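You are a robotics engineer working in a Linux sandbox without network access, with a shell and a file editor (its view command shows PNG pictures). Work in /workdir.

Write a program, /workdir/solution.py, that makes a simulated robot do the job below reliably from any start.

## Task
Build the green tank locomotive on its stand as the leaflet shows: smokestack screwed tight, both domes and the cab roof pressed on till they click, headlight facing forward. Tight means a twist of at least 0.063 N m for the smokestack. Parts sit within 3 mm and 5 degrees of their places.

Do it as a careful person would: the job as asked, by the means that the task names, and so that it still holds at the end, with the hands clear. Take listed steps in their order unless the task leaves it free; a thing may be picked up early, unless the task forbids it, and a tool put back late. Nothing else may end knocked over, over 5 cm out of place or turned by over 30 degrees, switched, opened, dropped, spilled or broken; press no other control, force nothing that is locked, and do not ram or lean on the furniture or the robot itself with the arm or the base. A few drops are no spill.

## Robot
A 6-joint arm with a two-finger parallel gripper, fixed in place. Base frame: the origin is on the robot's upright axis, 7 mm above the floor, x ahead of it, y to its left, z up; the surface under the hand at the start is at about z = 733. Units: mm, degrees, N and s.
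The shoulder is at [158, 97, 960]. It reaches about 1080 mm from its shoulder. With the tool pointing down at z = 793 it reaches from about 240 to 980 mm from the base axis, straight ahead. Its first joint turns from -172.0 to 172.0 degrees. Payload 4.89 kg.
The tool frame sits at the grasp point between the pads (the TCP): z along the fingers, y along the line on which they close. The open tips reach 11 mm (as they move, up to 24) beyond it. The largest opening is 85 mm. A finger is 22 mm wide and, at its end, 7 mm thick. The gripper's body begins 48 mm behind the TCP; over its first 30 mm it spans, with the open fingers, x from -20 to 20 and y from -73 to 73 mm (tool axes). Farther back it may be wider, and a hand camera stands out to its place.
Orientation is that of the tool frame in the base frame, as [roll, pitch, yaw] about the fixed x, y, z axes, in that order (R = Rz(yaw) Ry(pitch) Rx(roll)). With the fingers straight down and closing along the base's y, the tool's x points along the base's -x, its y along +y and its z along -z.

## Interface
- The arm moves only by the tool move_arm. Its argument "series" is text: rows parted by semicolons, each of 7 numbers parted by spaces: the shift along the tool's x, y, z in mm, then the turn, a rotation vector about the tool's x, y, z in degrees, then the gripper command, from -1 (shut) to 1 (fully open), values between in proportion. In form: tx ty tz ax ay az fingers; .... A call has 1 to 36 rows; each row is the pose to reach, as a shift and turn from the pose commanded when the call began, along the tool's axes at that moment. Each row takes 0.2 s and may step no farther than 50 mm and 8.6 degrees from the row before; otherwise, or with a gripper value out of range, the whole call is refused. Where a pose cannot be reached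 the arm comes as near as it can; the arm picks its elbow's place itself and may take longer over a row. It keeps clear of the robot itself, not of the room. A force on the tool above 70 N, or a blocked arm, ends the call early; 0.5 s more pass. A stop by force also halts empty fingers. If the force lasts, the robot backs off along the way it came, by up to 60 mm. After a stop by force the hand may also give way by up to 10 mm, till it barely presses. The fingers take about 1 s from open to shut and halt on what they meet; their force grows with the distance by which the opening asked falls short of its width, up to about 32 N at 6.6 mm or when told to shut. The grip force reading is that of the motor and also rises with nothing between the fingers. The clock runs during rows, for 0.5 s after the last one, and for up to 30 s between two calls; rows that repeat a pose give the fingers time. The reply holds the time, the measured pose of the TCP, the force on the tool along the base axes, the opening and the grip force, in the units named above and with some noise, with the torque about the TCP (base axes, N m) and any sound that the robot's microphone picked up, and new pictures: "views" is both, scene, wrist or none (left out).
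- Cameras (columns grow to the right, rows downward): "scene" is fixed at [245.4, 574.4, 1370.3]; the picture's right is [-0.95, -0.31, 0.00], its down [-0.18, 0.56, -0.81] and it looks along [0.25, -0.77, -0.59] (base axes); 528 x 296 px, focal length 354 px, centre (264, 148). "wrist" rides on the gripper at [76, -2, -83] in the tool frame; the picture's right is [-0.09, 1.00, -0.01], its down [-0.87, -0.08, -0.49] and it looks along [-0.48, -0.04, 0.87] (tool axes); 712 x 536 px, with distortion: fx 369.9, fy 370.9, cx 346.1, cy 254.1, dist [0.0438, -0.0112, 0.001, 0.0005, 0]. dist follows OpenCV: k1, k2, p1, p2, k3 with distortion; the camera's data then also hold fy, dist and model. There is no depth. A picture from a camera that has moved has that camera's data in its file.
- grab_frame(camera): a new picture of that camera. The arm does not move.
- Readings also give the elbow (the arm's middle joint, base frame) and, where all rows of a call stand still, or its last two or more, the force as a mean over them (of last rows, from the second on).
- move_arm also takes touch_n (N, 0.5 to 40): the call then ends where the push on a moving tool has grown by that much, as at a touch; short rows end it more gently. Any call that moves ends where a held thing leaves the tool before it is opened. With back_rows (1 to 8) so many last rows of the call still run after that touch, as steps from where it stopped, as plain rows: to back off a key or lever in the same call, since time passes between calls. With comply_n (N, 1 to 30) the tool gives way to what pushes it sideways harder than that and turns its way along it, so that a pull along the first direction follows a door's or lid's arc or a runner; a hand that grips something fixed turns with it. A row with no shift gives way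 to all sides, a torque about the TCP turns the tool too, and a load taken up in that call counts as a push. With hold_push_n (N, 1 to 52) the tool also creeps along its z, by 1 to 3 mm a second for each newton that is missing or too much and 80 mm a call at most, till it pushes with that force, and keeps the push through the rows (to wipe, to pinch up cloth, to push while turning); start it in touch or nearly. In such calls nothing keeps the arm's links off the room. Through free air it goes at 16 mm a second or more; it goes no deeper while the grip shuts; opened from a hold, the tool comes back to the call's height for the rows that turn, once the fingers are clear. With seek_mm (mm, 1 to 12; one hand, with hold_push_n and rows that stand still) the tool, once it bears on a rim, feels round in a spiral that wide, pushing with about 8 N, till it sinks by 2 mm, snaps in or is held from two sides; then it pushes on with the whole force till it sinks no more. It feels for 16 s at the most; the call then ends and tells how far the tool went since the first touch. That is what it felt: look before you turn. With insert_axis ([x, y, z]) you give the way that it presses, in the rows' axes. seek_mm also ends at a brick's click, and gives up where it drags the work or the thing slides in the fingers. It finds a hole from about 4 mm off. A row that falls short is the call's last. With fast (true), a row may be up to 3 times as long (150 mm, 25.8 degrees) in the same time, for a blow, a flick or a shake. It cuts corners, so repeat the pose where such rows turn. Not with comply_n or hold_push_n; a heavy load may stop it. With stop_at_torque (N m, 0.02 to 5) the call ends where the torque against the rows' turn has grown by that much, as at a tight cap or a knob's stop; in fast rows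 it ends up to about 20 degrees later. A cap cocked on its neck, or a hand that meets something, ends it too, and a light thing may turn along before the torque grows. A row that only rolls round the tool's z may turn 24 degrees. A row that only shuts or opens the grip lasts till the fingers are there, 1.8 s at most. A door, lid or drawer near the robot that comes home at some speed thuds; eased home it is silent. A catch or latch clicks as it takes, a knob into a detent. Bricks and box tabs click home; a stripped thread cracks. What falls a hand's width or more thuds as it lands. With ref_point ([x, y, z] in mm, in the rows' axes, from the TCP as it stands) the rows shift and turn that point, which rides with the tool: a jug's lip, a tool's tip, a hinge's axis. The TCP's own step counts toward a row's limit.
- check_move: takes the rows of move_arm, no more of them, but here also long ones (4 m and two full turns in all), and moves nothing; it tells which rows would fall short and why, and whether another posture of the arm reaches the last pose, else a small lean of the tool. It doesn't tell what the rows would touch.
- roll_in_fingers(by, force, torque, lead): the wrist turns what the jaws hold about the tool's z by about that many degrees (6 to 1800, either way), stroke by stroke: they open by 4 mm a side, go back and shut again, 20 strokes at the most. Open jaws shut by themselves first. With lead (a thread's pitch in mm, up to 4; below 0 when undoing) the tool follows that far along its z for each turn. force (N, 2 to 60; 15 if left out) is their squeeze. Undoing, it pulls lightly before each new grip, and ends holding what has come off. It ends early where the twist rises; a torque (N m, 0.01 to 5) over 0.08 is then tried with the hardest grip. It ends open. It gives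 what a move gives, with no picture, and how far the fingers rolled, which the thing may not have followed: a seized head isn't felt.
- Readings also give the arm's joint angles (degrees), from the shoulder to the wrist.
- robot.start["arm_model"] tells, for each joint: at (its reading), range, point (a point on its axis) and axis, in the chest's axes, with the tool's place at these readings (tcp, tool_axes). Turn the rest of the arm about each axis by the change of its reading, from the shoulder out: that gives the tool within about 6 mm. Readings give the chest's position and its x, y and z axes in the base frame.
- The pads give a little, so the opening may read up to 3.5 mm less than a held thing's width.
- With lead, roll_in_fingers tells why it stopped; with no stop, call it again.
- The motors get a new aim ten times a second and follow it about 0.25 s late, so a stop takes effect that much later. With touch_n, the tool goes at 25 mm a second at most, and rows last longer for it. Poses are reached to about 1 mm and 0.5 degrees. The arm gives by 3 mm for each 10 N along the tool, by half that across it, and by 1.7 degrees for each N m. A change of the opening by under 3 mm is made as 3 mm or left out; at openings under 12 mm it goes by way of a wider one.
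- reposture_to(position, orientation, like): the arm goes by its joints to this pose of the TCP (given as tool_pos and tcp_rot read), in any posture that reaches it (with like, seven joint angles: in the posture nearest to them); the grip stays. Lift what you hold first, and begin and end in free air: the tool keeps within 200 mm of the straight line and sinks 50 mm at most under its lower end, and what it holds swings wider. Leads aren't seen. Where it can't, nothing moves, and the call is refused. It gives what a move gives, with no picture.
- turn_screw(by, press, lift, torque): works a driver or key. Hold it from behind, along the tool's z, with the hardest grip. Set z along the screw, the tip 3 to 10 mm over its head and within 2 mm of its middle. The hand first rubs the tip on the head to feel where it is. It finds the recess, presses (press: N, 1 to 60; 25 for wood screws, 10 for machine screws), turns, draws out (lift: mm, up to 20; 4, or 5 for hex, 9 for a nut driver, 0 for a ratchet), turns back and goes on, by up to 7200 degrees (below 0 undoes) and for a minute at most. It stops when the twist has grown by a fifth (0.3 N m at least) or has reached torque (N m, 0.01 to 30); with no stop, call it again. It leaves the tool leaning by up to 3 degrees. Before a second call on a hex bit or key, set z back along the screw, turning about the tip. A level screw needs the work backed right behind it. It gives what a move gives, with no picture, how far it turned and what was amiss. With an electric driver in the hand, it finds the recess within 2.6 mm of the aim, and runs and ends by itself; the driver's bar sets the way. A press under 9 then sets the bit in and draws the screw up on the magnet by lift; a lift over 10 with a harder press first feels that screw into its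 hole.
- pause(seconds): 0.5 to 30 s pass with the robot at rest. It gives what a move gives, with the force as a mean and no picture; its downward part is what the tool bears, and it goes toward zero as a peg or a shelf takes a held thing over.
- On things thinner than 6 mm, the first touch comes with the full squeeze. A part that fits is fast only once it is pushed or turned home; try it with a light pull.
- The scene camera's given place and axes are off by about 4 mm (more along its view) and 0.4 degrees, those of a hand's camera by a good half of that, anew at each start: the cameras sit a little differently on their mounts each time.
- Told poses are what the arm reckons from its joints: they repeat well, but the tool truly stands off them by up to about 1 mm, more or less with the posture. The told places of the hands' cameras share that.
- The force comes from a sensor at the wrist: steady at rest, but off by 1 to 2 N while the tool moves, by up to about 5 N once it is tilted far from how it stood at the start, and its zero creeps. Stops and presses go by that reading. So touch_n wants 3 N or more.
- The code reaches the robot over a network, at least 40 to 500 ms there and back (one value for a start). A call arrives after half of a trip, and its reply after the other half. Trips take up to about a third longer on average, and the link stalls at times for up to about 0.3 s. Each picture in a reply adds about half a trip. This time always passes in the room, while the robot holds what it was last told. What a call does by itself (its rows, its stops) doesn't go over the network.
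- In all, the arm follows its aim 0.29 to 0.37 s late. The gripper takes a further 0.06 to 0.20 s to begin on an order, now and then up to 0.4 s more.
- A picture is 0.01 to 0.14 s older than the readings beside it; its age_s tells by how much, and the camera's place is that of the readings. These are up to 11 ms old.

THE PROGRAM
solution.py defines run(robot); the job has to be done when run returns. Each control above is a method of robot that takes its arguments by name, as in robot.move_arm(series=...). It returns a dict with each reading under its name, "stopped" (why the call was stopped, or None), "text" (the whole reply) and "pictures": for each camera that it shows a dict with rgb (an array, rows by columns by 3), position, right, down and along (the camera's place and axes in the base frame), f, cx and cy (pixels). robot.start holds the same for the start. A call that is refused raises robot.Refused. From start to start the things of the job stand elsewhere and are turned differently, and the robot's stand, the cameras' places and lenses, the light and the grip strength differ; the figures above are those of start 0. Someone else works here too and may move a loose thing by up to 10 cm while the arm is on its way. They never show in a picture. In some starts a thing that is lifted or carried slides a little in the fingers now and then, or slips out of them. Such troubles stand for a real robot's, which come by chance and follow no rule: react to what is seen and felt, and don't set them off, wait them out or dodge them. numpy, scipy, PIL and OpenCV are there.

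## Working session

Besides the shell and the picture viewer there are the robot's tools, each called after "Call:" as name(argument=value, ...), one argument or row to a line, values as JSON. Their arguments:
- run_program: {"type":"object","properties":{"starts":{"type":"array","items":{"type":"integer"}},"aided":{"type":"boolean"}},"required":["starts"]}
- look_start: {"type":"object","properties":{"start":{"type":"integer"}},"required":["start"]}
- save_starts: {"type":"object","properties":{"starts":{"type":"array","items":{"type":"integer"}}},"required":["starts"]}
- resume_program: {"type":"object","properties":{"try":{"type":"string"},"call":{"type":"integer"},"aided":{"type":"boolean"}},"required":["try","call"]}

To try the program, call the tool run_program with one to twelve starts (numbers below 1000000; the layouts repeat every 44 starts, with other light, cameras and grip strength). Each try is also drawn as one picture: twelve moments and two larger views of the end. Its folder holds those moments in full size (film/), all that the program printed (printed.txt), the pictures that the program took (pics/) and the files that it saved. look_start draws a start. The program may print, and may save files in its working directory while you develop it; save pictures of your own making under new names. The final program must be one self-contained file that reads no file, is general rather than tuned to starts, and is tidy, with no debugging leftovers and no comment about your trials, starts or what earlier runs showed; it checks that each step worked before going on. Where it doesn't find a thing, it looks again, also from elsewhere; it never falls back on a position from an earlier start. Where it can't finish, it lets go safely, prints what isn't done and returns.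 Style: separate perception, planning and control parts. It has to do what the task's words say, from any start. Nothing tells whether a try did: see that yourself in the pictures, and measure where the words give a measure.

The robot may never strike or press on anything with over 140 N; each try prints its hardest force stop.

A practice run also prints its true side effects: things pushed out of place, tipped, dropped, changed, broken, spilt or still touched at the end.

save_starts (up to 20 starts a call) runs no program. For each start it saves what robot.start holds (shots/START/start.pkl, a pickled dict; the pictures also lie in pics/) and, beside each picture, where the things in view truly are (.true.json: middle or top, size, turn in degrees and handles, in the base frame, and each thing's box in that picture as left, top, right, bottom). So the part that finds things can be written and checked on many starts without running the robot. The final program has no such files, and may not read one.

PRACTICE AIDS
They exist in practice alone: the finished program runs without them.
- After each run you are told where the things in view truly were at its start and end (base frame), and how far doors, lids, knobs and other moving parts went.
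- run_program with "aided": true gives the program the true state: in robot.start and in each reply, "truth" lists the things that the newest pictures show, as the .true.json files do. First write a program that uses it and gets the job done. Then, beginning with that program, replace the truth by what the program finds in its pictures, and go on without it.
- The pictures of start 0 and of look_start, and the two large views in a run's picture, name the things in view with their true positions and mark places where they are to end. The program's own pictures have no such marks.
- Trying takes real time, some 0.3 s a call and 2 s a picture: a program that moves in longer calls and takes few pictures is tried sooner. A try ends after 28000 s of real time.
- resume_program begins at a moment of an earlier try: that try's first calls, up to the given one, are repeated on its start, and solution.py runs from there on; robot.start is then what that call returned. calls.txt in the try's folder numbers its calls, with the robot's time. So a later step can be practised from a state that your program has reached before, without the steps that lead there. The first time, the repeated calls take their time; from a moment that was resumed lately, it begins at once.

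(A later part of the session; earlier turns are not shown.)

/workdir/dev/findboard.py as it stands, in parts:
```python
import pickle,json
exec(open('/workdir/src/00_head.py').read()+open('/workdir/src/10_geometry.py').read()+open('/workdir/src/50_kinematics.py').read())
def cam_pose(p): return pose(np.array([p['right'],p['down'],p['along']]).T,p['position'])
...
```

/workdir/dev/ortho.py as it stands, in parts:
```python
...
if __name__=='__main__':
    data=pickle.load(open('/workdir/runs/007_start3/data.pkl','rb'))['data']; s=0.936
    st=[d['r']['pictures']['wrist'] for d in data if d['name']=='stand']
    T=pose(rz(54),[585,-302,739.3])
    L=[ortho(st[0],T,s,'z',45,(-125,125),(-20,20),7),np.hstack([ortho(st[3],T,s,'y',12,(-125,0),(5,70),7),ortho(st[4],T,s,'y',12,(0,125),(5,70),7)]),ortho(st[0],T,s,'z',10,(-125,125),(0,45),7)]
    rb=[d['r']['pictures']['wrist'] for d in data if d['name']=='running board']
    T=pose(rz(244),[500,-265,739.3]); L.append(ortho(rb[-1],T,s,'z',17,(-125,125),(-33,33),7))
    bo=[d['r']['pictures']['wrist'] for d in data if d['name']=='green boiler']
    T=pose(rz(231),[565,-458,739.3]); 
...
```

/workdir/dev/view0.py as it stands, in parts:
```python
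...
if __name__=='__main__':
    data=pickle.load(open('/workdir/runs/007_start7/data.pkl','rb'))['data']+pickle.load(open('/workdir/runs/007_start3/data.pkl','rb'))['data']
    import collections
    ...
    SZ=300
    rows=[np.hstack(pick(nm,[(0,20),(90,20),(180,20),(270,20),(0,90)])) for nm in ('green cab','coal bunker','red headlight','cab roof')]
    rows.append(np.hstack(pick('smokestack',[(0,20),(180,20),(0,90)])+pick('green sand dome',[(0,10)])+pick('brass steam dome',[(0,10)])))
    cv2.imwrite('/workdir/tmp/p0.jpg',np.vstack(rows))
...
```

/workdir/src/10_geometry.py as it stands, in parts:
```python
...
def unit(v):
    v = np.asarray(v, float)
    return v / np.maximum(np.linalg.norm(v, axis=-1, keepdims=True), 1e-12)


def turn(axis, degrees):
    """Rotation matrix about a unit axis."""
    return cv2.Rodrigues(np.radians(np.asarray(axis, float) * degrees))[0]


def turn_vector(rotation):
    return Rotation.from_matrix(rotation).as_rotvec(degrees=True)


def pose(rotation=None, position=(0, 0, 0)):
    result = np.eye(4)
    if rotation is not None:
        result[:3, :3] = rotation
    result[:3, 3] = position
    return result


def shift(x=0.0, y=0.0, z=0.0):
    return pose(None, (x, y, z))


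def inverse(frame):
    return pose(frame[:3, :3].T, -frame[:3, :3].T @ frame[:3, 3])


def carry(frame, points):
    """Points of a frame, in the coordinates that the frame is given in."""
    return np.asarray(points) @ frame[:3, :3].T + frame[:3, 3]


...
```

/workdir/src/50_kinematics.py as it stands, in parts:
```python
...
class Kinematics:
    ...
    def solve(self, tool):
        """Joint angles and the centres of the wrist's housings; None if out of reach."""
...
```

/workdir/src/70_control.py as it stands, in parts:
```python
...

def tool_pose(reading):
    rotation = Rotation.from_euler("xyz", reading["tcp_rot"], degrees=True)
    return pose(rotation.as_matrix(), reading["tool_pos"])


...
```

View /workdir/tmp/a.jpg

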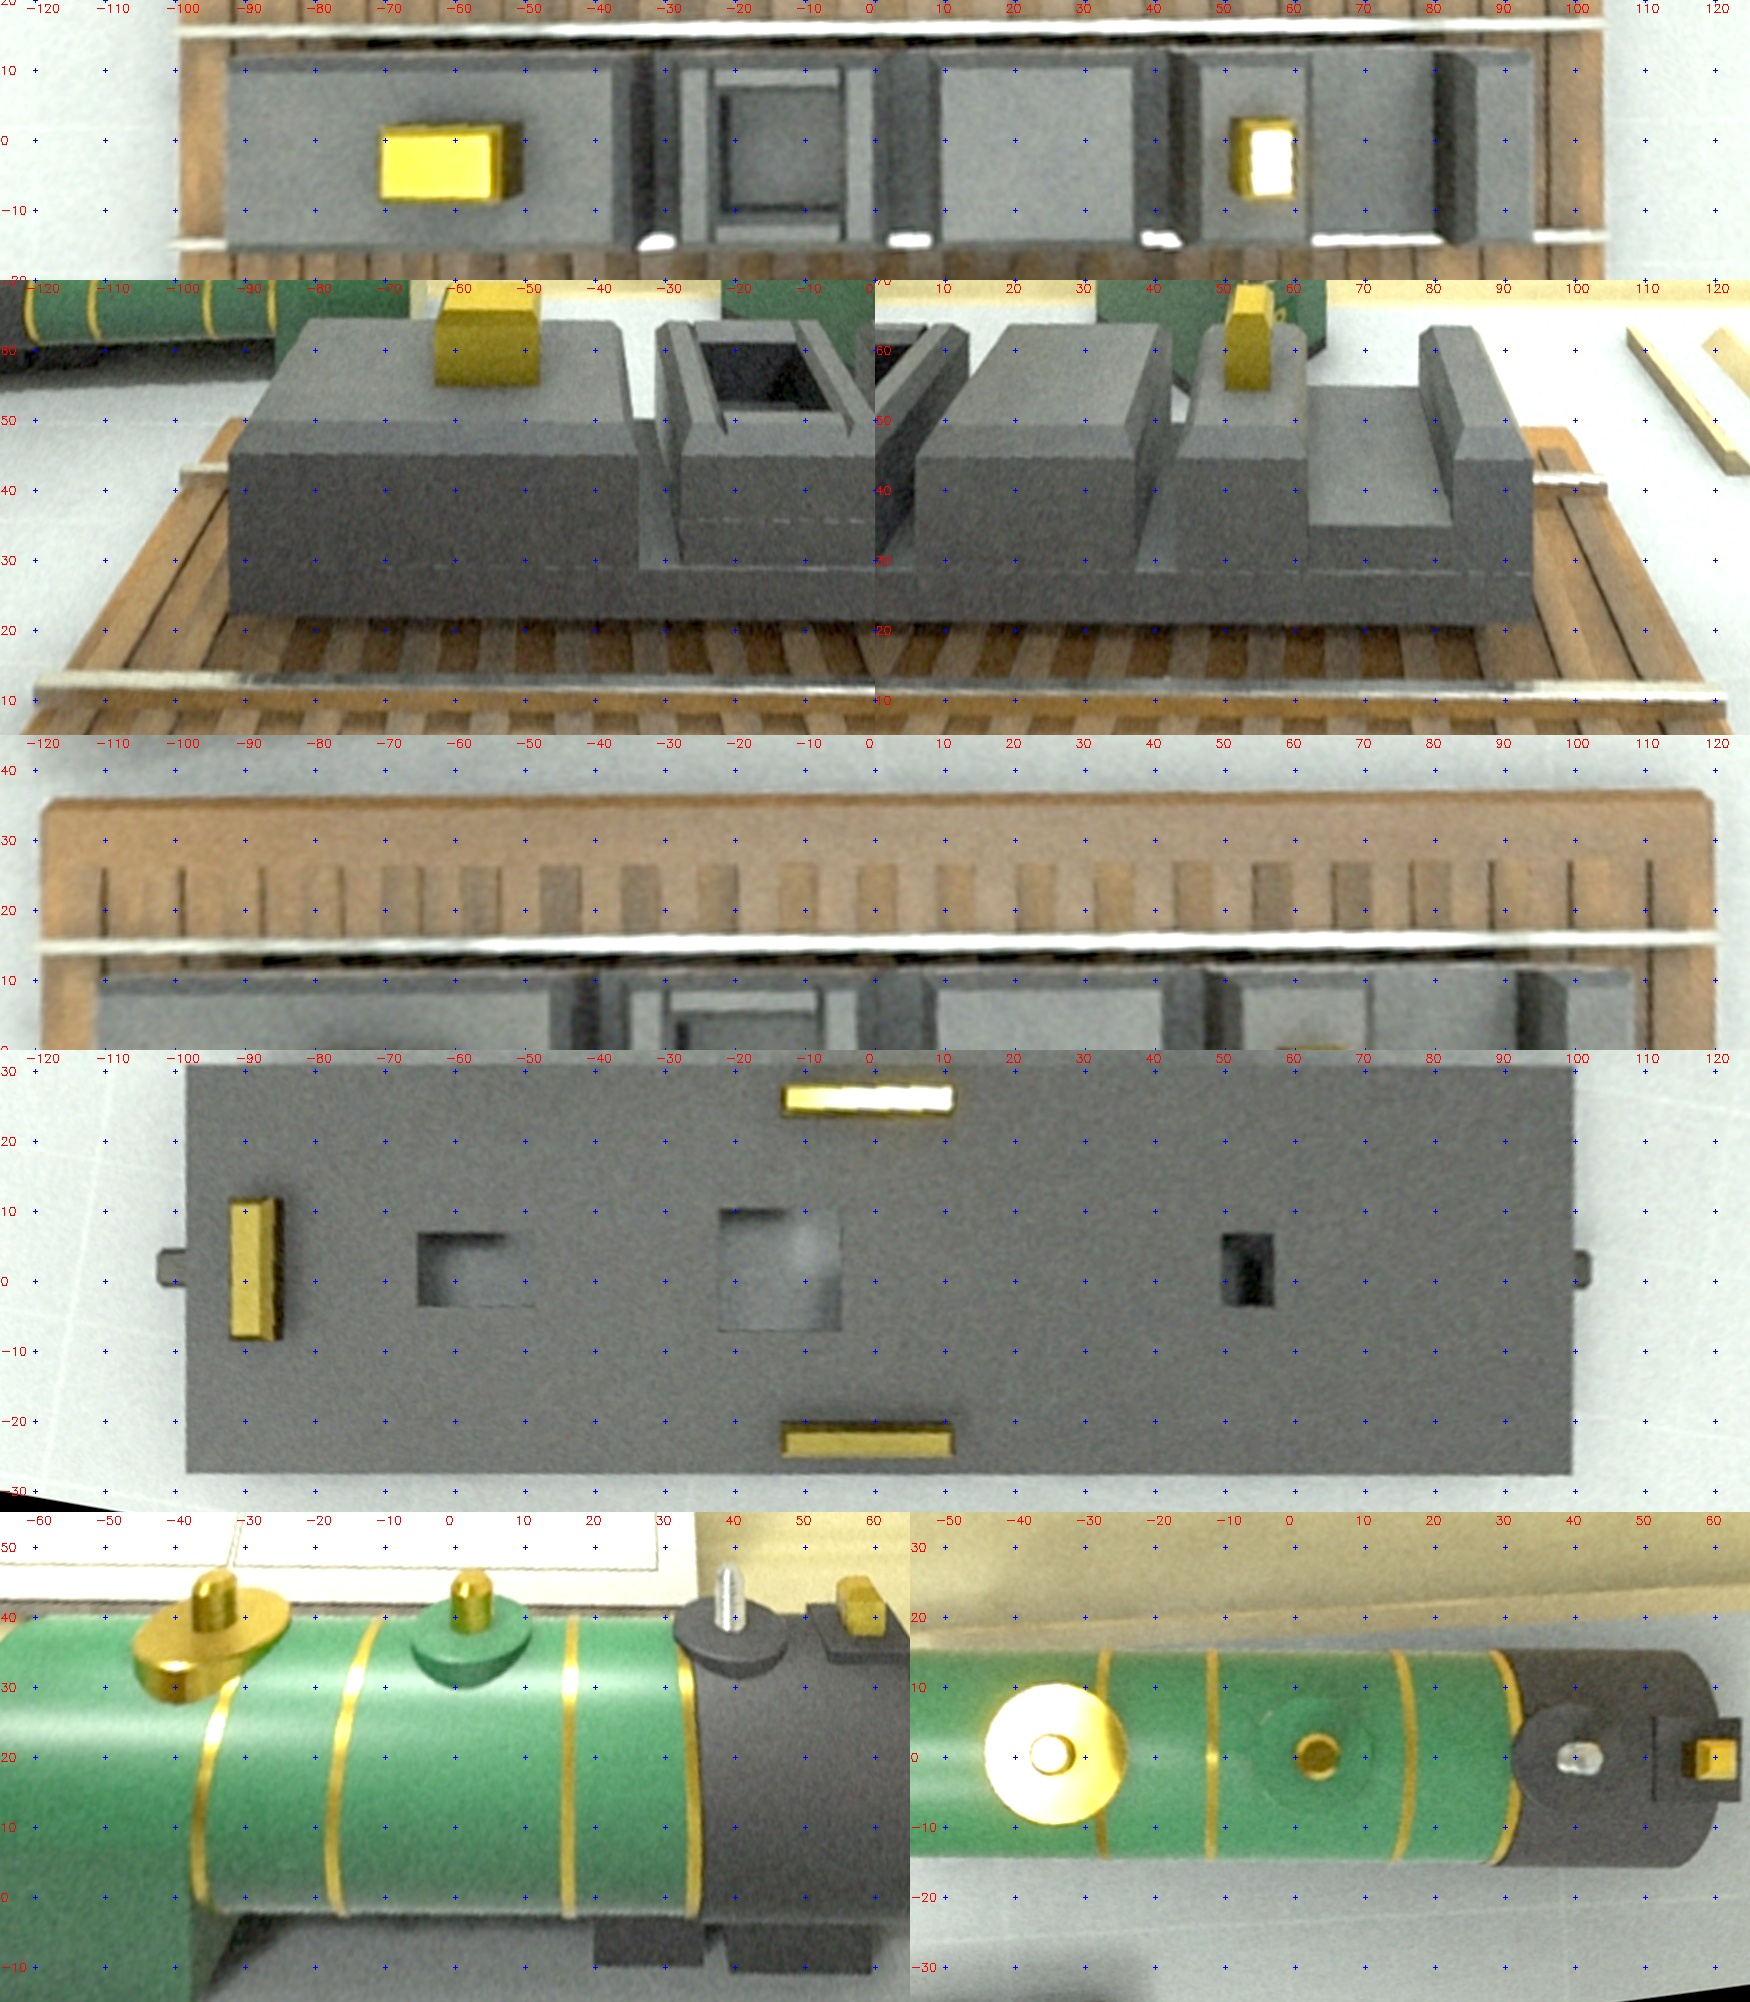

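```bash
cd /workdir && cat >> src/10_geometry.py <<'E'


@dataclass
class Solid:
    """A convex piece. A smooth one shows its facets' edges only in its outline."""
    material: int
    corners: np.ndarray
    smooth: bool = False


def span(middle, half):
    return middle - half, middle + half


def box(material, xs, ys, zs, bevel=None):
    """A box; bevel = (at low x, at high x, at both y, height) draws its top in."""
    xs, ys, zs = (span(0, v) if np.isscalar(v) else v for v in (xs, ys, zs))
    if bevel is None:
        return Solid(material, np.array(list(itertools.product(xs, ys, zs)), float))
    low, high, side, height = bevel
    lower = itertools.product(xs, ys, (zs[0], zs[1] - height))
    top = itertools.product((xs[0] + low, xs[1] - high), (ys[0] + side, ys[1] - side), zs[1:])
    return Solid(material, np.array([*lower, *top], float))


def lathe(material, axis, centre, profile, facets=24):
    """A turned solid along axis 0, 1 or 2; profile lists (place along the axis, radius)."""
    angles = (np.arange(facets) + 0.5) * 2 * np.pi / facets
    circle = np.column_stack([np.cos(angles), np.sin(angles)]) * (1 + (np.pi / facets) ** 2 / 4)
    rings = [np.insert(circle * radius + centre, axis, at, axis=1) for at, radius in profile]
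    return Solid(material, np.vstack(rings), smooth=True)


def rod(material, axis, centre, ends, radius, facets=24):
    return lathe(material, axis, centre, [(at, radius) for at in ends], facets)


def mirrored(axis, *solids):
    """The solids together with their mirror images."""
    flip = 1 - 2 * np.eye(3)[axis]
    return [*solids, *(Solid(s.material, s.corners * flip, s.smooth) for s in solids)]


class Body:
    """A rigid thing: a union of convex solids, with points sampled along their edges."""

    def __init__(self, solids, scale=1.0, spacing=2.0):
        self.solids = [Solid(s.material, s.corners * scale, s.smooth) for s in solids]
        self.corners = np.vstack([s.corners for s in self.solids])
        self.low, self.high = self.corners.min(axis=0), self.corners.max(axis=0)
        self.centre = (self.low + self.high) / 2
        self.radius = float(np.linalg.norm(self.corners - self.centre, axis=1).max())
        self.spacing = spacing
        self.hulls = [ConvexHull(s.corners) for s in self.solids]
        self.planes = [np.unique(h.equations.round(6), axis=0).astype(np.float32) for h in self.hulls]
        self.bounds = np.array([(s.corners.min(axis=0), s.corners.max(axis=0)) for s in self.solids])

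    @cached_property
    def edges(self):
        """Edge samples: end corners, share of the way, length, both faces' normals, sharpness."""
        samples, first = [], 0
        for solid, hull in zip(self.solids, self.hulls):
            normals = hull.equations[:, :3]
            for face, k in np.argwhere(hull.neighbors > np.arange(len(normals))[:, None]):
                a, b = normals[face], normals[hull.neighbors[face, k]]
                i, j = np.delete(hull.simplices[face], k) + first
                length = np.linalg.norm(self.corners[i] - self.corners[j])
                if a @ b > 0.9999 or length < 0.7:
                    continue
                count = math.ceil(length / self.spacing)
                sharp = a @ b < (0.7 if solid.smooth else 0.95)
                samples += [((i, j), (n + 0.5) / count, length / count, (a, b), sharp)
                            for n in range(count)]
            first += len(solid.corners)
        return [np.array(column) for column in zip(*samples)]

    def cast(self, origins, directions):
        """Depth, material (-1 where nothing is hit) and surface normal for each ray."""
        directions = np.asarray(directions, np.float32)
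        origins = np.broadcast_to(np.asarray(origins, np.float32), directions.shape)
        depth = np.full(len(directions), np.inf, np.float32)
        material, normal = np.full(len(directions), -1), np.zeros_like(directions)
        enter, leave = -np.inf, np.inf
        bounds = self.bounds.astype(np.float32)
        for k in range(3):
            rate = 1 / (directions[:, k] + np.float32(1e-12))
            a, b = ((bounds[:, side, k, None] - origins[:, k]) * rate for side in (0, 1))
            enter, leave = np.maximum(enter, np.minimum(a, b)), np.minimum(leave, np.maximum(a, b))
        for solid, planes, near in zip(self.solids, self.planes, enter <= leave):
            rays = np.flatnonzero(near)
            if not len(rays):
                continue
            slope = planes[:, :3] @ directions[rays].T + np.float32(1e-12)
            meet = -(planes[:, :3] @ origins[rays].T + planes[:, 3:]) / slope
            front = np.where(slope < 0, meet, -np.inf)
            hit = front.max(axis=0)
            good = (hit < np.where(slope > 0, meet, np.inf).min(axis=0)) & (hit > 0) & (hit < depth[rays])
            rays = rays[good]
            depth[rays], material[rays] = hit[good], solid.material
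            normal[rays] = planes[front[:, good].argmax(axis=0), :3]
        return depth, material, normal

    def distance(self, points):
        """A lower bound of each point's distance from the body, negative inside."""
        return np.min([(p[:, :3] @ points.T + p[:, 3:]).max(axis=0) for p in self.planes], axis=0)
E
cat > dev/shapes_p.py <<'E'
GREEN, BLACK, BRASS, RED, STEEL, GREY, COPPER, BROWN, SPOKES, COAL, MAT, PLY, PAPER = range(13)

def stand_solids():
    half, floor, top = P(14.3), P(28.5), P(47.5)
    lead, side, drop = P(2.0), P(2.0), P(3.0)
    end, slot, pocket, bed = P(93.0), P(3.0), P(8.5), P(35.0)
    a1, a2, a3, mx = P(-31.7), P(4.3), P(40.3), P(-14.0)
    n1, n2 = P(61.0), P(82.0)
    pl, pt, pb, ph = P(1.5), P(59.0), P(0.8), P(2.0)
    return [
        box(BROWN, P(118.0), P(38.0), (0, P(10.0)), (*[P(1.0)] * 3, P(1.5))),
        *mirrored(1, box(STEEL, P(115.0), span(P(17.0), P(1.0)), (P(14.0), P(16.0)))),
        box(BLACK, end, half, (P(21.0), floor)),
        box(BLACK, (-end, a1 - slot), half, (floor, top), (0, lead, side, drop)),
        box(BLACK, (a1 + slot, mx - pocket), half, (floor, top), (lead, pl, side, drop)),
        box(BLACK, (mx + pocket, a2 - slot), half, (floor, top), (pl, lead, side, drop)),
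        *mirrored(1, box(BLACK, span(mx, pocket + 1), (pocket, half), (floor, top), (0, 0, side, drop))),
        box(BLACK, span(mx, pocket), pocket, (floor, P(35.5))),
        box(BLACK, (a2 + slot, a3 - slot), half, (floor, top), (lead, lead, side, drop)),
        box(BLACK, (a3 + slot, n1), half, (floor, top), (lead, 0, side, drop)),
        box(BLACK, (n1, n2), half, (floor, bed)),
        box(BLACK, (n2, end), half, (floor, top), (P(2.5), 0, side, drop)),
        box(BRASS, span(P(-57.5), P(7.5)), P(4.5), (top, pt), (pb, pb, pb, ph)),
        box(BRASS, span(P(52.5), P(3.0)), P(4.5), (top, pt), (pb, pb, pb, ph))]

def wheelset_solids():
    inner, outer, f = P(15.0), P(18.6), P(16.0)
    return [rod(STEEL, 1, (0, 0), (-inner, inner), P(2.5), 16), *mirrored(
        1, rod(STEEL, 1, (0, 0), (inner, f), P(14.2), 32), rod(STEEL, 1, (0, 0), (f, outer), P(13.0), 32),
        rod(BLACK, 1, (0, 0), (inner - 0.1, inner), P(11.0)),
        rod(SPOKES, 1, (0, 0), (outer, outer + 0.1), P(11.0)))]

def motor_solids():
    a, b, h = P(10.0), P(30.0), P(8.0)
    return [box(BLACK, h, h, (0, a)), rod(STEEL, 2, (0, 0), (a, b), P(7.4)), rod(BRASS, 2, (0, 0), (b, P(35.0)), P(6.0))]

def cylinder_solids():
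    y, r, l, w = P(22.5), P(6.0), P(9.0), P(16.0)
    return [box(BLACK, P(9.5), w, (P(9.0), P(20.0))), *mirrored(
        1, box(BLACK, P(8.5), (w, P(26.5)), (P(9.0), P(18.0))), rod(GREEN, 0, (y, r), (-l, l), r),
        rod(BRASS, 0, (y, r), span(0, P(9.5)), P(4.5), 16))]

def running_board_solids():
    top, under, half, end, rib = P(17.0), P(13.0), P(29.0), P(99.0), P(22.0)
    plate = (under, top)
    holes = [(span(P(-57.5), P(8.2)), P(5.2)), (span(P(-14.0), P(8.7)), P(8.7)), (span(P(52.5), P(3.7)), P(5.2))]
    stops = [-end, *(x for xs, _ in holes for x in xs), end]
    bev = (*[P(0.6)] * 3, P(1.5))
    beam, vy = P(96.0), P(28.8)
    return [
        *(box(BLACK, stops[k:k + 2], half, plate) for k in range(0, 8, 2)),
        *mirrored(1, *(box(BLACK, xs, (y, half), plate) for xs, y in holes),
                  box(RED, beam, (vy - 1.5, vy), (P(9.0), under)),
                  box(BRASS, span(P(-1.5), P(12.0)), span(P(23.5), P(2.2)), (top, rib), bev)),
        *mirrored(0, box(RED, (beam, P(99.0)), P(28.8), (0, under)),
                  box(BLACK, (end, P(106.0)), P(3.0), (P(4.0), P(9.0)))),
        box(BRASS, span(P(-86.5), P(2.6)), P(10.0), (top, rib), bev)]

def tank_solids():
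    top = P(25.0)
    return [box(GREEN, P(28.0), P(5.3), (0, top)), rod(BRASS, 2, (0, 0), (top, P(27.0)), P(3.3), 16)]

def boiler_solids():
    z, r, back, fire, smoke = P(20.0), P(16.0), P(-62.4), P(-30.0), P(32.5)
    seat, high = P(37.0), P(38.0)
    steam, sand, stack, lamp = -34.0, P(2.7), P(39.3), P(57.0)
    pr, pt = P(3.0), P(44.5)
    br, bw, sr, front = P(16.3), P(0.8), P(17.0), P(57.0)
    peg = [(seat, pr), (pt - 1.2, pr), (pt, pr - 1)]
    st, stt = P(2.2), P(46.0)
    return [
        rod(GREEN, 0, (0, z), (back, smoke), r, 32), box(GREEN, (back, fire), r, (0, z)),
        rod(BLACK, 0, (0, z), (smoke, front), sr, 32),
        lathe(BLACK, 0, (0, z), [(front, P(14.0)), (P(60.0), 5)]),
        *(rod(BRASS, 0, (0, z), span(x, bw), br, 32) for x in (P(-30.0), P(-13.0), P(16.0), P(32.0))),
        box(BLACK, (P(20.0), P(33.0)), P(11.0), (0, 8)), box(BLACK, (P(37.0), P(55.0)), P(12.0), (0, 8)),
        rod(BRASS, 2, (steam, 0), (31, seat), P(10.2)), lathe(BRASS, 2, (steam, 0), peg, 16),
        rod(GREEN, 2, (sand, 0), (32, seat), P(8.6)), lathe(BRASS, 2, (sand, 0), peg, 16),
        rod(BLACK, 2, (stack, 0), (33, high), P(8.0)),
        lathe(STEEL, 2, (stack, 0), [(high, st), (stt - 1.2, st), (stt, st - 1)], 12),
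        box(BLACK, (P(51.0), P(62.4)), P(6.0), (34, high)),
        box(BRASS, span(lamp, P(2.5)), P(2.5), (high, P(43.5)), (0.7, 0.7, 0.7, 1.2))]

def cab_solids():
    x, y, top, wall, sill = P(19.0), P(28.0), P(46.0), P(2.0), P(3.0)
    wx, w0, w1, f = P(12.5), P(27.0), P(42.0), P(1.2)
    port = (P(19.0), P(38.5))
    return [
        box(BLACK, x, y, (0, sill)),
        *mirrored(0, box(GREEN, (x - wall, x), y, (sill, top)), *mirrored(
            1, rod(BRASS, 0, port, (x, x + 0.1), P(4.8), 16), rod(BLACK, 0, port, (x, x + 0.2), P(3.7), 16))),
        *mirrored(1, box(GREEN, x - wall, (y - wall, y), (sill, top)),
                  box(BRASS, wx, (y, y + 0.1), (w0, w1)), box(BLACK, wx - f, (y, y + 0.2), (w0 + f, w1 - f)))]

def bunker_solids():
    top = P(24.0)
    return [box(GREEN, P(9.5), P(26.0), (0, top)), box(COAL, 6, 23, (top, top + 0.6))]

def stack_solids():
    neck, top, r = P(20.0), P(23.0), P(7.0)
    return [lathe(BLACK, 2, (0, 0), [(0, P(7.6)), (2.5, r)]), rod(BLACK, 2, (0, 0), (2.5, neck), r),
            rod(COPPER, 2, (0, 0), (neck, top), P(8.1)), rod(BLACK, 2, (0, 0), (top, top + 0.1), P(5.5))]

def dome_solids(material, radius, height, foot, shoulder):
    cap = [(shoulder + (height - shoulder) * math.sin(a), radius * math.cos(a)) for a in np.radians([0, 18, 36, 54, 70, 84])]
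    return [lathe(material, 2, (0, 0), [(0, foot), *cap])]

def sand_dome_solids():
    return dome_solids(GREEN, P(7.5), P(15.0), P(8.0), P(9.0))

def steam_dome_solids():
    return dome_solids(BRASS, P(9.0), P(19.0), P(9.5), P(12.0))

def headlight_solids():
    h, top, z, front = P(6.0), P(12.0), P(6.0), P(7.7)
    return [box(RED, h, h, (0, top)), rod(BRASS, 2, (0, 0), (top, P(14.0)), P(2.2), 12),
            rod(BRASS, 0, (0, z), (h, front), P(5.0)), rod(STEEL, 0, (0, z), (front, front + 0.3), P(4.0), 16)]

def roof_solids():
    x, y, under, eave, crown = P(21.0), P(29.5), P(6.0), P(10.0), P(14.0)
    arch = [(v * y, eave + (crown - eave) * (1 - v * v)) for v in np.linspace(-1, 1, 13)]
    section = [(-y, under), (y, under), *arch]
    v = P(5.0)
    return [Solid(GREY, np.array([(s, *yz) for s in (-x, x) for yz in section]), smooth=True),
            box(GREY, 16.4, 25.4, (0, under)), box(GREY, v, v, (crown - 0.2, 15))]

def pad_solids():
    return [box(BLACK, P(11.0), (P(0.0), P(7.5)), (-37.5, 0))]
E
cat > src/30_perception.py <<'E'
# ======================================================================================
# Perception: pictures, and matching a body's edges in them
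# ======================================================================================

def camera_pose(picture):
    axes = np.array([picture["right"], picture["down"], picture["along"]], float).T
    return pose(Rotation.from_matrix(axes).as_matrix(), picture["position"])


def sample(image, pixels, interpolation=cv2.INTER_LINEAR):
    """An image's values at a grid of (column, row) places."""
    return cv2.remap(image, np.asarray(pixels, np.float32), None, interpolation,
                     borderMode=cv2.BORDER_REPLICATE)


class View:
    """An undistorted picture with the place of its camera."""

    def __init__(self, picture):
        self.lens = np.array([[picture["f"], 0, picture["cx"]],
                              [0, picture.get("fy", picture["f"]), picture["cy"]], [0, 0, 1]], float)
        self.focal = float(picture["f"])
        rgb = np.asarray(picture["rgb"], np.float32)
        self.size = np.array(rgb.shape[1::-1])
        source = cv2.initUndistortRectifyMap(
            self.lens, np.array(picture.get("dist", np.zeros(5)), float), None, self.lens,
            tuple(self.size), cv2.CV_32FC2)[0]
        self.rgb = np.clip(sample(rgb, source, cv2.INTER_CUBIC), 0, 255)
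        self.told = camera_pose(picture)
        self.camera = self.told

    def project(self, points):
        """Pixels of points that are given in the camera's frame."""
        scaled = points[..., :2] / np.maximum(points[..., 2:], 1.0)
        return scaled * self.lens[[0, 1], [0, 1]] + self.lens[:2, 2]

    def pixels(self, points):
        return self.project(carry(inverse(self.camera), points))

    def inside(self, pixels, margin=3):
        return ((pixels > margin) & (pixels < self.size - 1 - margin)).all(axis=-1)


class Outline:
    """The edges that a body shows in a view, each with the picture's edges found across it."""

    STEP, CANDIDATES = 0.5, 4

    def __init__(self, view, body, frame, reach, others=()):
        self.view = view
        self.choose_edges(body, frame, others)
        if len(self.points):
            self.search(reach)

    def choose_edges(self, body, frame, others):
        view = self.view
        ends, share, length, normals, sharp = body.edges
        to_camera = inverse(view.camera) @ frame
        eye = inverse(to_camera)[:3, 3]
        a, b = body.corners[ends[:, 0]], body.corners[ends[:, 1]]
        points = a + share[:, None] * (b - a)
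        facing = (np.einsum("nkj,nj->nk", normals, eye - points) > 0).sum(axis=1)
        pixels = view.project(carry(to_camera, points))
        index = np.flatnonzero(((facing == 1) | sharp & (facing == 2)) & view.inside(pixels))
        rays = points[index] - eye
        distance = np.linalg.norm(rays, axis=1)
        across = np.cross(rays / distance[:, None], unit(b[index] - a[index]))
        seen_length = length[index] * np.linalg.norm(across, axis=1) * view.focal / distance
        across = unit(across) * (0.6 * distance / view.focal)[:, None]
        sides = unit(np.vstack([rays - across, rays + across]))
        depth, material, normal = (v.reshape(2, len(rays), *v.shape[1:]) for v in body.cast(eye, sides))
        depth = np.minimum(depth, 1e4)
        real = (material[0] != material[1]) | ((normal[0] * normal[1]).sum(axis=1) < 0.85)
        real &= (abs(depth - distance).min(axis=0) < 1.5) & (depth.min(axis=0) > distance - 2.5)
        real &= (material != COAL).all(axis=0)
        for other, place in others:
            into = inverse(place) @ frame
            blocked = other.cast(carry(into, eye), sides @ into[:3, :3].T)[0].reshape(2, -1)
            real &= blocked.min(axis=0) > distance - 1.5
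        self.index = index[real]
        self.points, self.pixels = points[self.index], pixels[self.index]
        self.materials, self.length = material[:, real], seen_length[real]
        along = unit(view.project(carry(to_camera, self.points + 0.1 * unit(b - a)[self.index])) - self.pixels)
        self.normals = np.column_stack([-along[:, 1], along[:, 0]])

    def search(self, reach):
        """Find the strongest colour steps within reach (pixels) of each edge point."""
        offsets = np.arange(-reach - 1.5, reach + 1.6, self.STEP)
        line = self.pixels[:, None] + offsets[:, None] * self.normals[:, None]
        along = (self.normals[:, ::-1] * (1, -1))[:, None]
        profile = sum(sample(self.view.rgb, line + k * along, cv2.INTER_CUBIC) for k in (-1.2, 0, 1.2)) / 3
        slope = np.linalg.norm(profile[:, 3:] - profile[:, :-3], axis=2)
        before, peak, after = slope[:, :-2], slope[:, 1:-1], slope[:, 2:]
        exact = offsets[2:-3] + self.STEP * (0.5 + 0.5 * (after - before) / np.maximum(2 * peak - before - after, 1e-3))
        strength = peak ** 2 / (peak ** 2 + 12.0 ** 2) * (peak >= before) * (peak > after)
        strength *= np.sqrt(peak / (cv2.dilate(peak, np.ones((1, 15))) + 1e-3))
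        best = np.argsort(-strength, axis=1)[:, :self.CANDIDATES]
        self.offsets = np.clip(np.take_along_axis(exact, best, 1), -50, 50)
        self.strength = np.take_along_axis(strength, best, 1)

    def residuals(self, frame, tolerance):
        """Points in the base frame, pixel errors, their gradients by the points, and support."""
        view = self.view
        points = carry(frame, self.points)
        local = carry(inverse(view.camera), points)
        moved = ((view.project(local) - self.pixels) * self.normals).sum(axis=1)
        errors = moved[:, None] - self.offsets
        support = self.strength * np.exp(-0.5 * (errors / tolerance) ** 2)
        pick = np.arange(len(points)), support.argmax(axis=1)
        sideways = self.normals * view.focal / local[:, 2:]
        gradient = np.column_stack([sideways, -(sideways * local[:, :2]).sum(axis=1) / local[:, 2]])
        return points, errors[pick], gradient @ view.camera[:3, :3].T, support[pick]
E
cat > dev/bundle.py <<'E'
"""Fit model dimensions, poses and hand-eye on the modelling runs."""
import pickle,re,sys,time,os
import scipy.sparse as sp
for f in ('00_head','10_geometry','30_perception'): exec(open(f'/workdir/src/{f}.py').read() if f!='30_perception' or not os.path.exists('/workdir/dev/perc_old.py') else open('/workdir/dev/perc_old.py').read())
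src=open('/workdir/dev/shapes_p.py').read()
V0=[]; OWN=[]
def sub(m):
    V0.append(float(m.group(1))); OWN.append(re.findall(r'def (\w+)_solids',src[:m.start()])[-1]); return f'V[{len(V0)-1}]'
code=re.sub(r'\bP\((-?[\d.]+)\)',sub,src); V0=np.array(V0); V=V0.copy(); OWN=np.array(OWN); exec(code)
NAMES={'stand':'stand','red driving wheelset':'wheelset','can motor':'motor','cylinder block':'cylinder','running board':'running_board','side tank':'tank','green boiler':'boiler','green cab':'cab','coal bunker':'bunker','red headlight':'headlight','cab roof':'roof','smokestack':'stack','green sand dome':'sand_dome','brass steam dome':'steam_dome'}
def tool_pose(r): return pose(Rotation.from_euler('xyz',r['tcp_rot'],degrees=True).as_matrix(),r['tool_pos'])
def mk(k): return globals()[k+'_solids']()
HAND=Body(mirrored(1,box(1,13,(41,53),(-30,13)),box(1,21,(30,76),(-90,-12)))+[box(1,38,42,(-100,-62))])
runs=[('007_start3',0.936),('007_start7',0.9565)]
inst={}; views=[]
for ri,(rn,s) in enumerate(runs):
    D=pickle.load(open(f'/workdir/runs/{rn}/data.pkl','rb'))['data']
    st=[o for d in D for o in d['r']['truth'] if 'frame stand' in o['name']][0]
    for d in D:
        if d['name'] not in NAMES: continue
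        k=NAMES[d['name']]; o=st if k=='stand' else d['target']
        if k=='bunker' and ri==1: o=dict(o,centre=[487,-332,754])
        if o['tilt']>10 and k!='stack': continue
        key=(ri,k,tuple(o['centre']))
        if key not in inst:
            R=turn(Z,o['yaw']+180)
            if k=='stack': R=turn(Z,o['yaw'])@turn(X,87)
            inst[key]=pose(R,o['centre']-R@Body(mk(k),s).centre)
        v=View(d['r']['pictures']['wrist']); v.tool=tool_pose(d['r']); v.key=key; v.d=np.zeros(3); views.append(v)
keys=list(inst); HE=[np.eye(4) for r in runs]; S=[s for _,s in runs]
nV=len(V); oI=nV; oH=oI+6*len(keys); oS=oH+6*len(runs); oW=oS+len(runs); N=oW+3*len(views)
if os.path.exists('/workdir/tmp/bundle.pkl') and 'fresh' not in sys.argv:
    i2,HE,S=pickle.load(open('/workdir/tmp/bundle.pkl','rb')); inst.update(i2); sched=[(5,2,1)]*2+[(4,1.5,1)]*3+[(3,0.8,1)]*4
else: sched=[(12,6,0)]*3+[(8,4,0)]*2+[(7,3,1)]*3+[(5,2,1)]*3+[(3,1,1)]*4
for reach,tol,dims in sched:
    bodies={(ri,k):Body(mk(k),S[ri],1.5) for ri,k,_ in keys}
    dC={}
    for k in set(NAMES.values()):
        base=np.vstack([s.corners for s in mk(k)]); L=[]
        for i in np.flatnonzero(OWN==k):
            V[i]+=0.01; L.append((np.vstack([s.corners for s in mk(k)])-base)/0.01); V[i]-=0.01
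        dC[k]=np.array(L)
    H=np.zeros((N,N)); g=np.zeros(N); stat={}
    for vi,v in enumerate(views):
        ri,k,_=v.key; b=bodies[ri,k]; T=inst[v.key]; v.camera=shift(*v.d)@v.told@HE[ri]
        o=v.o=Outline(v,b,T,reach,[(HAND,v.tool)])
        if len(o.points)<5: continue
        Pw,e,G,w=o.residuals(T,tol); stat.setdefault(k,[]).append((w*o.length).sum()/o.length.sum()); v.w=w; w=w*o.length/10
        ends,sh=b.edges[0][o.index],b.edges[1][o.index]
        dP=dC[k][:,ends[:,0]]*(1-sh[:,None])+dC[k][:,ends[:,1]]*sh[:,None]
        Jd=np.einsum('pnj,nj->np',dP,G@T[:3,:3])*S[ri]
        Gc=G@v.camera[:3,:3]; Pc=carry(inverse(v.camera),Pw)
        J=np.hstack([Jd,G,np.cross(Pw-T[:3,3],G),-Gc,-np.cross(Pc,Gc),((Pw-T[:3,3])*G).sum(1)[:,None],-G])
        ix=np.r_[np.flatnonzero(OWN==k),oI+6*keys.index(v.key)+np.arange(6),oH+6*ri+np.arange(6),oS+ri,oW+3*vi+np.arange(3)]
        H[np.ix_(ix,ix)]+=J.T@(J*w[:,None])/tol**2*2; g[ix]+=J.T@(w*e)/tol**2*2
    def prior(ix,val,sig): H[ix,ix]+=1/np.square(sig); g[ix]+=val/np.square(sig)
    prior(np.arange(nV),V-V0,1.0 if dims else 0.01)
    for i,key in enumerate(keys):
        T=inst[key]; prior(oI+6*i+np.arange(6),0,np.array([5,5,5,.1,.1,.1]))
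        if key[1] not in('stack','wheelset'): prior(oI+6*i+np.array([3,4]),np.cross(Z,T[:3,2])[:2],0.002)
    for ri in range(len(runs)):
        prior(oH+6*ri+np.arange(6),np.r_[HE[ri][:3,3],np.radians(turn_vector(HE[ri][:3,:3]))],np.array([3,3,3,.005,.005,.005]))
        prior(np.array([oS+ri]),S[ri]/runs[ri][1]-1,0.0005)
    for vi,v in enumerate(views): prior(oW+3*vi+np.arange(3),v.d,0.25)
    x=-np.linalg.solve(H,g); V+=x[:nV]
    for i,key in enumerate(keys):
        q=x[oI+6*i:][:6]; T=inst[key]; inst[key]=pose(cv2.Rodrigues(q[3:])[0]@T[:3,:3],T[:3,3]+q[:3])
    for ri in range(len(runs)):
        q=x[oH+6*ri:][:6]; HE[ri]=HE[ri]@pose(cv2.Rodrigues(q[3:])[0],q[:3]); S[ri]*=1+x[oS+ri]
    for vi,v in enumerate(views): v.d=v.d+x[oW+3*vi:][:3]
print({k:round(float(np.mean(s)),2) for k,s in stat.items()})
for ri in range(len(runs)): print(HE[ri][:3,3].round(2),turn_vector(HE[ri][:3,:3]).round(2),S[ri])
print('view offsets rms',np.sqrt(np.mean([v.d**2 for v in views],0)).round(2))
print([(k[0],k[1],round(float(inst[k][2,3]),1)) for k in keys])
for k in dict.fromkeys(OWN): print(k,' '.join(f'{a:g}>{b:.2f}' for a,b in zip(V0[OWN==k],V[OWN==k])))
pickle.dump((inst,HE,S),open('/workdir/tmp/bundle.pkl','wb'))
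it=iter(V); open('/workdir/tmp/shapes_fit.py','w').write(re.sub(r'\bP\((-?[\d.]+)\)',lambda m:'P(%.2f)'%next(it),src))
def tile(v,n):
    o=v.o; c=(o.pixels.min(0)+o.pixels.max(0))/2; h=(o.pixels.max(0)-o.pixels.min(0)).max()/2+5; z=n/2/h
    im=cv2.warpAffine((255*(v.rgb[:,:,::-1]/255)**0.7).astype(np.uint8),np.array([[z,0,n/2-c[0]*z],[0,z,n/2-c[1]*z]]),(n,n),flags=cv2.INTER_CUBIC)
    for p,w in zip(o.pixels,v.w): cv2.circle(im,tuple((((p-c)*z+n/2)*8).astype(int)),6,(255,255,0) if w>0.25 else (0,0,255),-1,cv2.LINE_AA,3)
    return im
L=[]
for k in NAMES.values():
    vs=[v for v in views if v.key[1]==k and len(v.o.points)>5]
    vs.sort(key=lambda v:-v.o.length.sum()*(1-0.5*abs(unit(inst[v.key][:3,3]-v.camera[:3,3])[2])))
    L.append((k,vs[0]))
big=[tile(v,560) for k,v in L if k in('stand','boiler','running_board')]; sm=[tile(v,336) for k,v in L if k not in('stand','boiler','running_board')]
cv2.imwrite('/workdir/tmp/a.jpg',np.vstack([np.hstack(big),np.hstack(sm[:5]),np.hstack(sm[5:])]))
E
export OMP_NUM_THREADS=1; time python3 dev/bundle.py fresh
```

```text
{'stand': 0.74, 'wheelset': 0.75, 'cylinder': 0.68, 'motor': 0.8, 'sand_dome': 0.95, 'cab': 0.73, 'running_board': 0.82, 'steam_dome': 0.86, 'tank': 0.85, 'boiler': 0.69, 'headlight': 0.83, 'stack': 0.83, 'roof': 0.8, 'bunker': 0.85}
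[ 0.09 -1.47  2.76] [0.09 0.11 0.1 ] 0.9359153430790005
[-0.01 -0.88  3.26] [ 0.12 -0.16 -0.36] 0.9562630038372737
view offsets rms [0.1  0.09 0.12]
[(0, 'stand', 739.5), (0, 'wheelset', 751.9), (0, 'wheelset', 751.8), (0, 'cylinder', 739.5), (0, 'wheelset', 751.9), (0, 'motor', 740.1), (0, 'sand_dome', 738.6), (0, 'cab', 738.7), (0, 'running_board', 738.9), (0, 'steam_dome', 730.4), (0, 'tank', 739.0), (0, 'boiler', 739.1), (0, 'headlight', 739.0), (0, 'stack', 745.1), (0, 'roof', 739.6), (0, 'bunker', 730.3), (1, 'stand', 742.5), (1, 'cylinder', 742.6), (1, 'tank', 741.9), (1, 'wheelset', 755.3), (1, 'running_board', 742.0), (1, 'motor', 743.1), (1, 'wheelset', 755.2), (1, 'tank', 742.0), (1, 'cab', 742.0), (1, 'boiler', 741.9), (1, 'bunker', 741.8), (1, 'steam_dome', 741.8), (1, 'sand_dome', 741.8), (1, 'headlight', 742.0), (1, 'stack', 748.3)]
stand 14.3>13.84 28.5>28.54 47.5>47.29 2>1.95 2>1.98 3>3.01 93>91.57 3>2.87 8.5>7.95 35>35.22 -31.7>-32.09 4.3>3.93 40.3>39.97 -14>-14.10 61>61.07 82>80.94 1.5>1.78 59>58.44 0.8>1.16 2>1.92 118>117.24 38>37.18 10>9.33 1>-0.81 1.5>1.50 115>115.95 17>17.10 1>0.88 14>13.56 16>16.15 21>21.55 35.5>35.94 2.5>2.03 -57.5>-57.10 7.5>8.03 4.5>5.04 52.5>51.97 3>3.51 4.5>5.05
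wheelset 15>14.55 18.6>19.07 16>15.09 2.5>2.32 14.2>15.16 13>13.78 11>11.68 11>11.70
motor 10>10.79 30>28.80 8>7.95 7.4>7.74 35>33.65 6>6.29
cylinder 22.5>22.26 6>5.62 9>9.68 16>14.95 9.5>9.65 9>9.13 20>19.24 8.5>9.14 26.5>26.17 9>8.78 18>17.46 9.5>9.73 4.5>4.68
running_board 17>15.87 13>11.95 29>29.06 99>98.17 22>20.51 -57.5>-57.01 8.2>8.29 5.2>5.28 -14>-13.99 8.7>8.71 8.7>8.73 52.5>52.10 3.7>3.76 5.2>5.25 0.6>-0.21 1.5>1.50 96>94.25 28.8>29.05 9>8.46 -1.5>-1.98 12>11.93 23.5>23.46 2.2>2.18 99>98.00 28.8>29.02 106>105.66 3>2.83 4>4.00 9>8.38 -86.5>-87.00 2.6>2.81 10>9.94
tank 25>26.55 28>28.03 5.3>5.53 27>29.25 3.3>3.43
boiler 20>19.76 16>16.62 -62.4>-63.05 -30>-28.94 32.5>31.86 37>37.59 38>37.53 2.7>2.06 39.3>38.13 57>56.17 3>2.99 44.5>44.41 16.3>16.81 0.8>0.50 17>17.05 57>57.41 2.2>1.96 46>45.85 14>14.00 60>60.00 -30>-28.93 -13>-12.59 16>16.06 32>31.21 20>19.06 33>33.05 11>10.20 37>36.03 55>54.00 12>11.08 10.2>9.98 8.6>8.48 8>8.04 51>50.02 62.4>62.11 6>5.97 2.5>2.35 2.5>2.43 43.5>43.78
cab 19>19.03 28>28.02 46>45.83 2>2.47 3>3.95 12.5>12.01 27>27.01 42>42.02 1.2>1.14 19>19.02 38.5>37.94 4.8>4.84 3.7>3.76
bunker 24>23.61 9.5>9.49 26>25.97
stack 20>20.34 23>23.35 7>6.93 7.6>7.54 8.1>8.28 5.5>5.26
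sand_dome 7.5>7.74 15>15.22 8>8.26 9>9.01
steam_dome 9>9.37 19>19.29 9.5>9.89 12>12.46
headlight 6>6.05 12>13.51 6>7.75 7.7>7.86 14>14.01 2.2>1.85 5>4.81 4>4.43
roof 21>21.07 29.5>29.56 6>4.07 10>9.10 14>14.09 5>5.82
pad 11>11.00 0>0.00 7.5>7.50Traceback (most recent call last):
  File "/workdir/dev/bundle.py", line 89, in <module>
    cv2.imwrite('/workdir/tmp/a.jpg',np.vstack([np.hstack(big),np.hstack(sm[:5]),np.hstack(sm[5:])]))
                                     ~~~~~~~~~^^^^^^^^^^^^^^^^^^^^^^^^^^^^^^^^^^^^^^^^^^^^^^^^^^^^^^
    return _nx.concatenate(arrs, 0, dtype=dtype, casting=casting)
           ~~~~~~~~~~~~~~~^^^^^^^^^^^^^^^^^^^^^^^^^^^^^^^^^^^^^^^
ValueError: all the input array dimensions except for the concatenation axis must match exactly, but along dimension 1, the array at index 0 has size 1680 and the array at index 2 has size 2016

real	0m18.338s
user	0m18.220s
sys	0m0.891s
```

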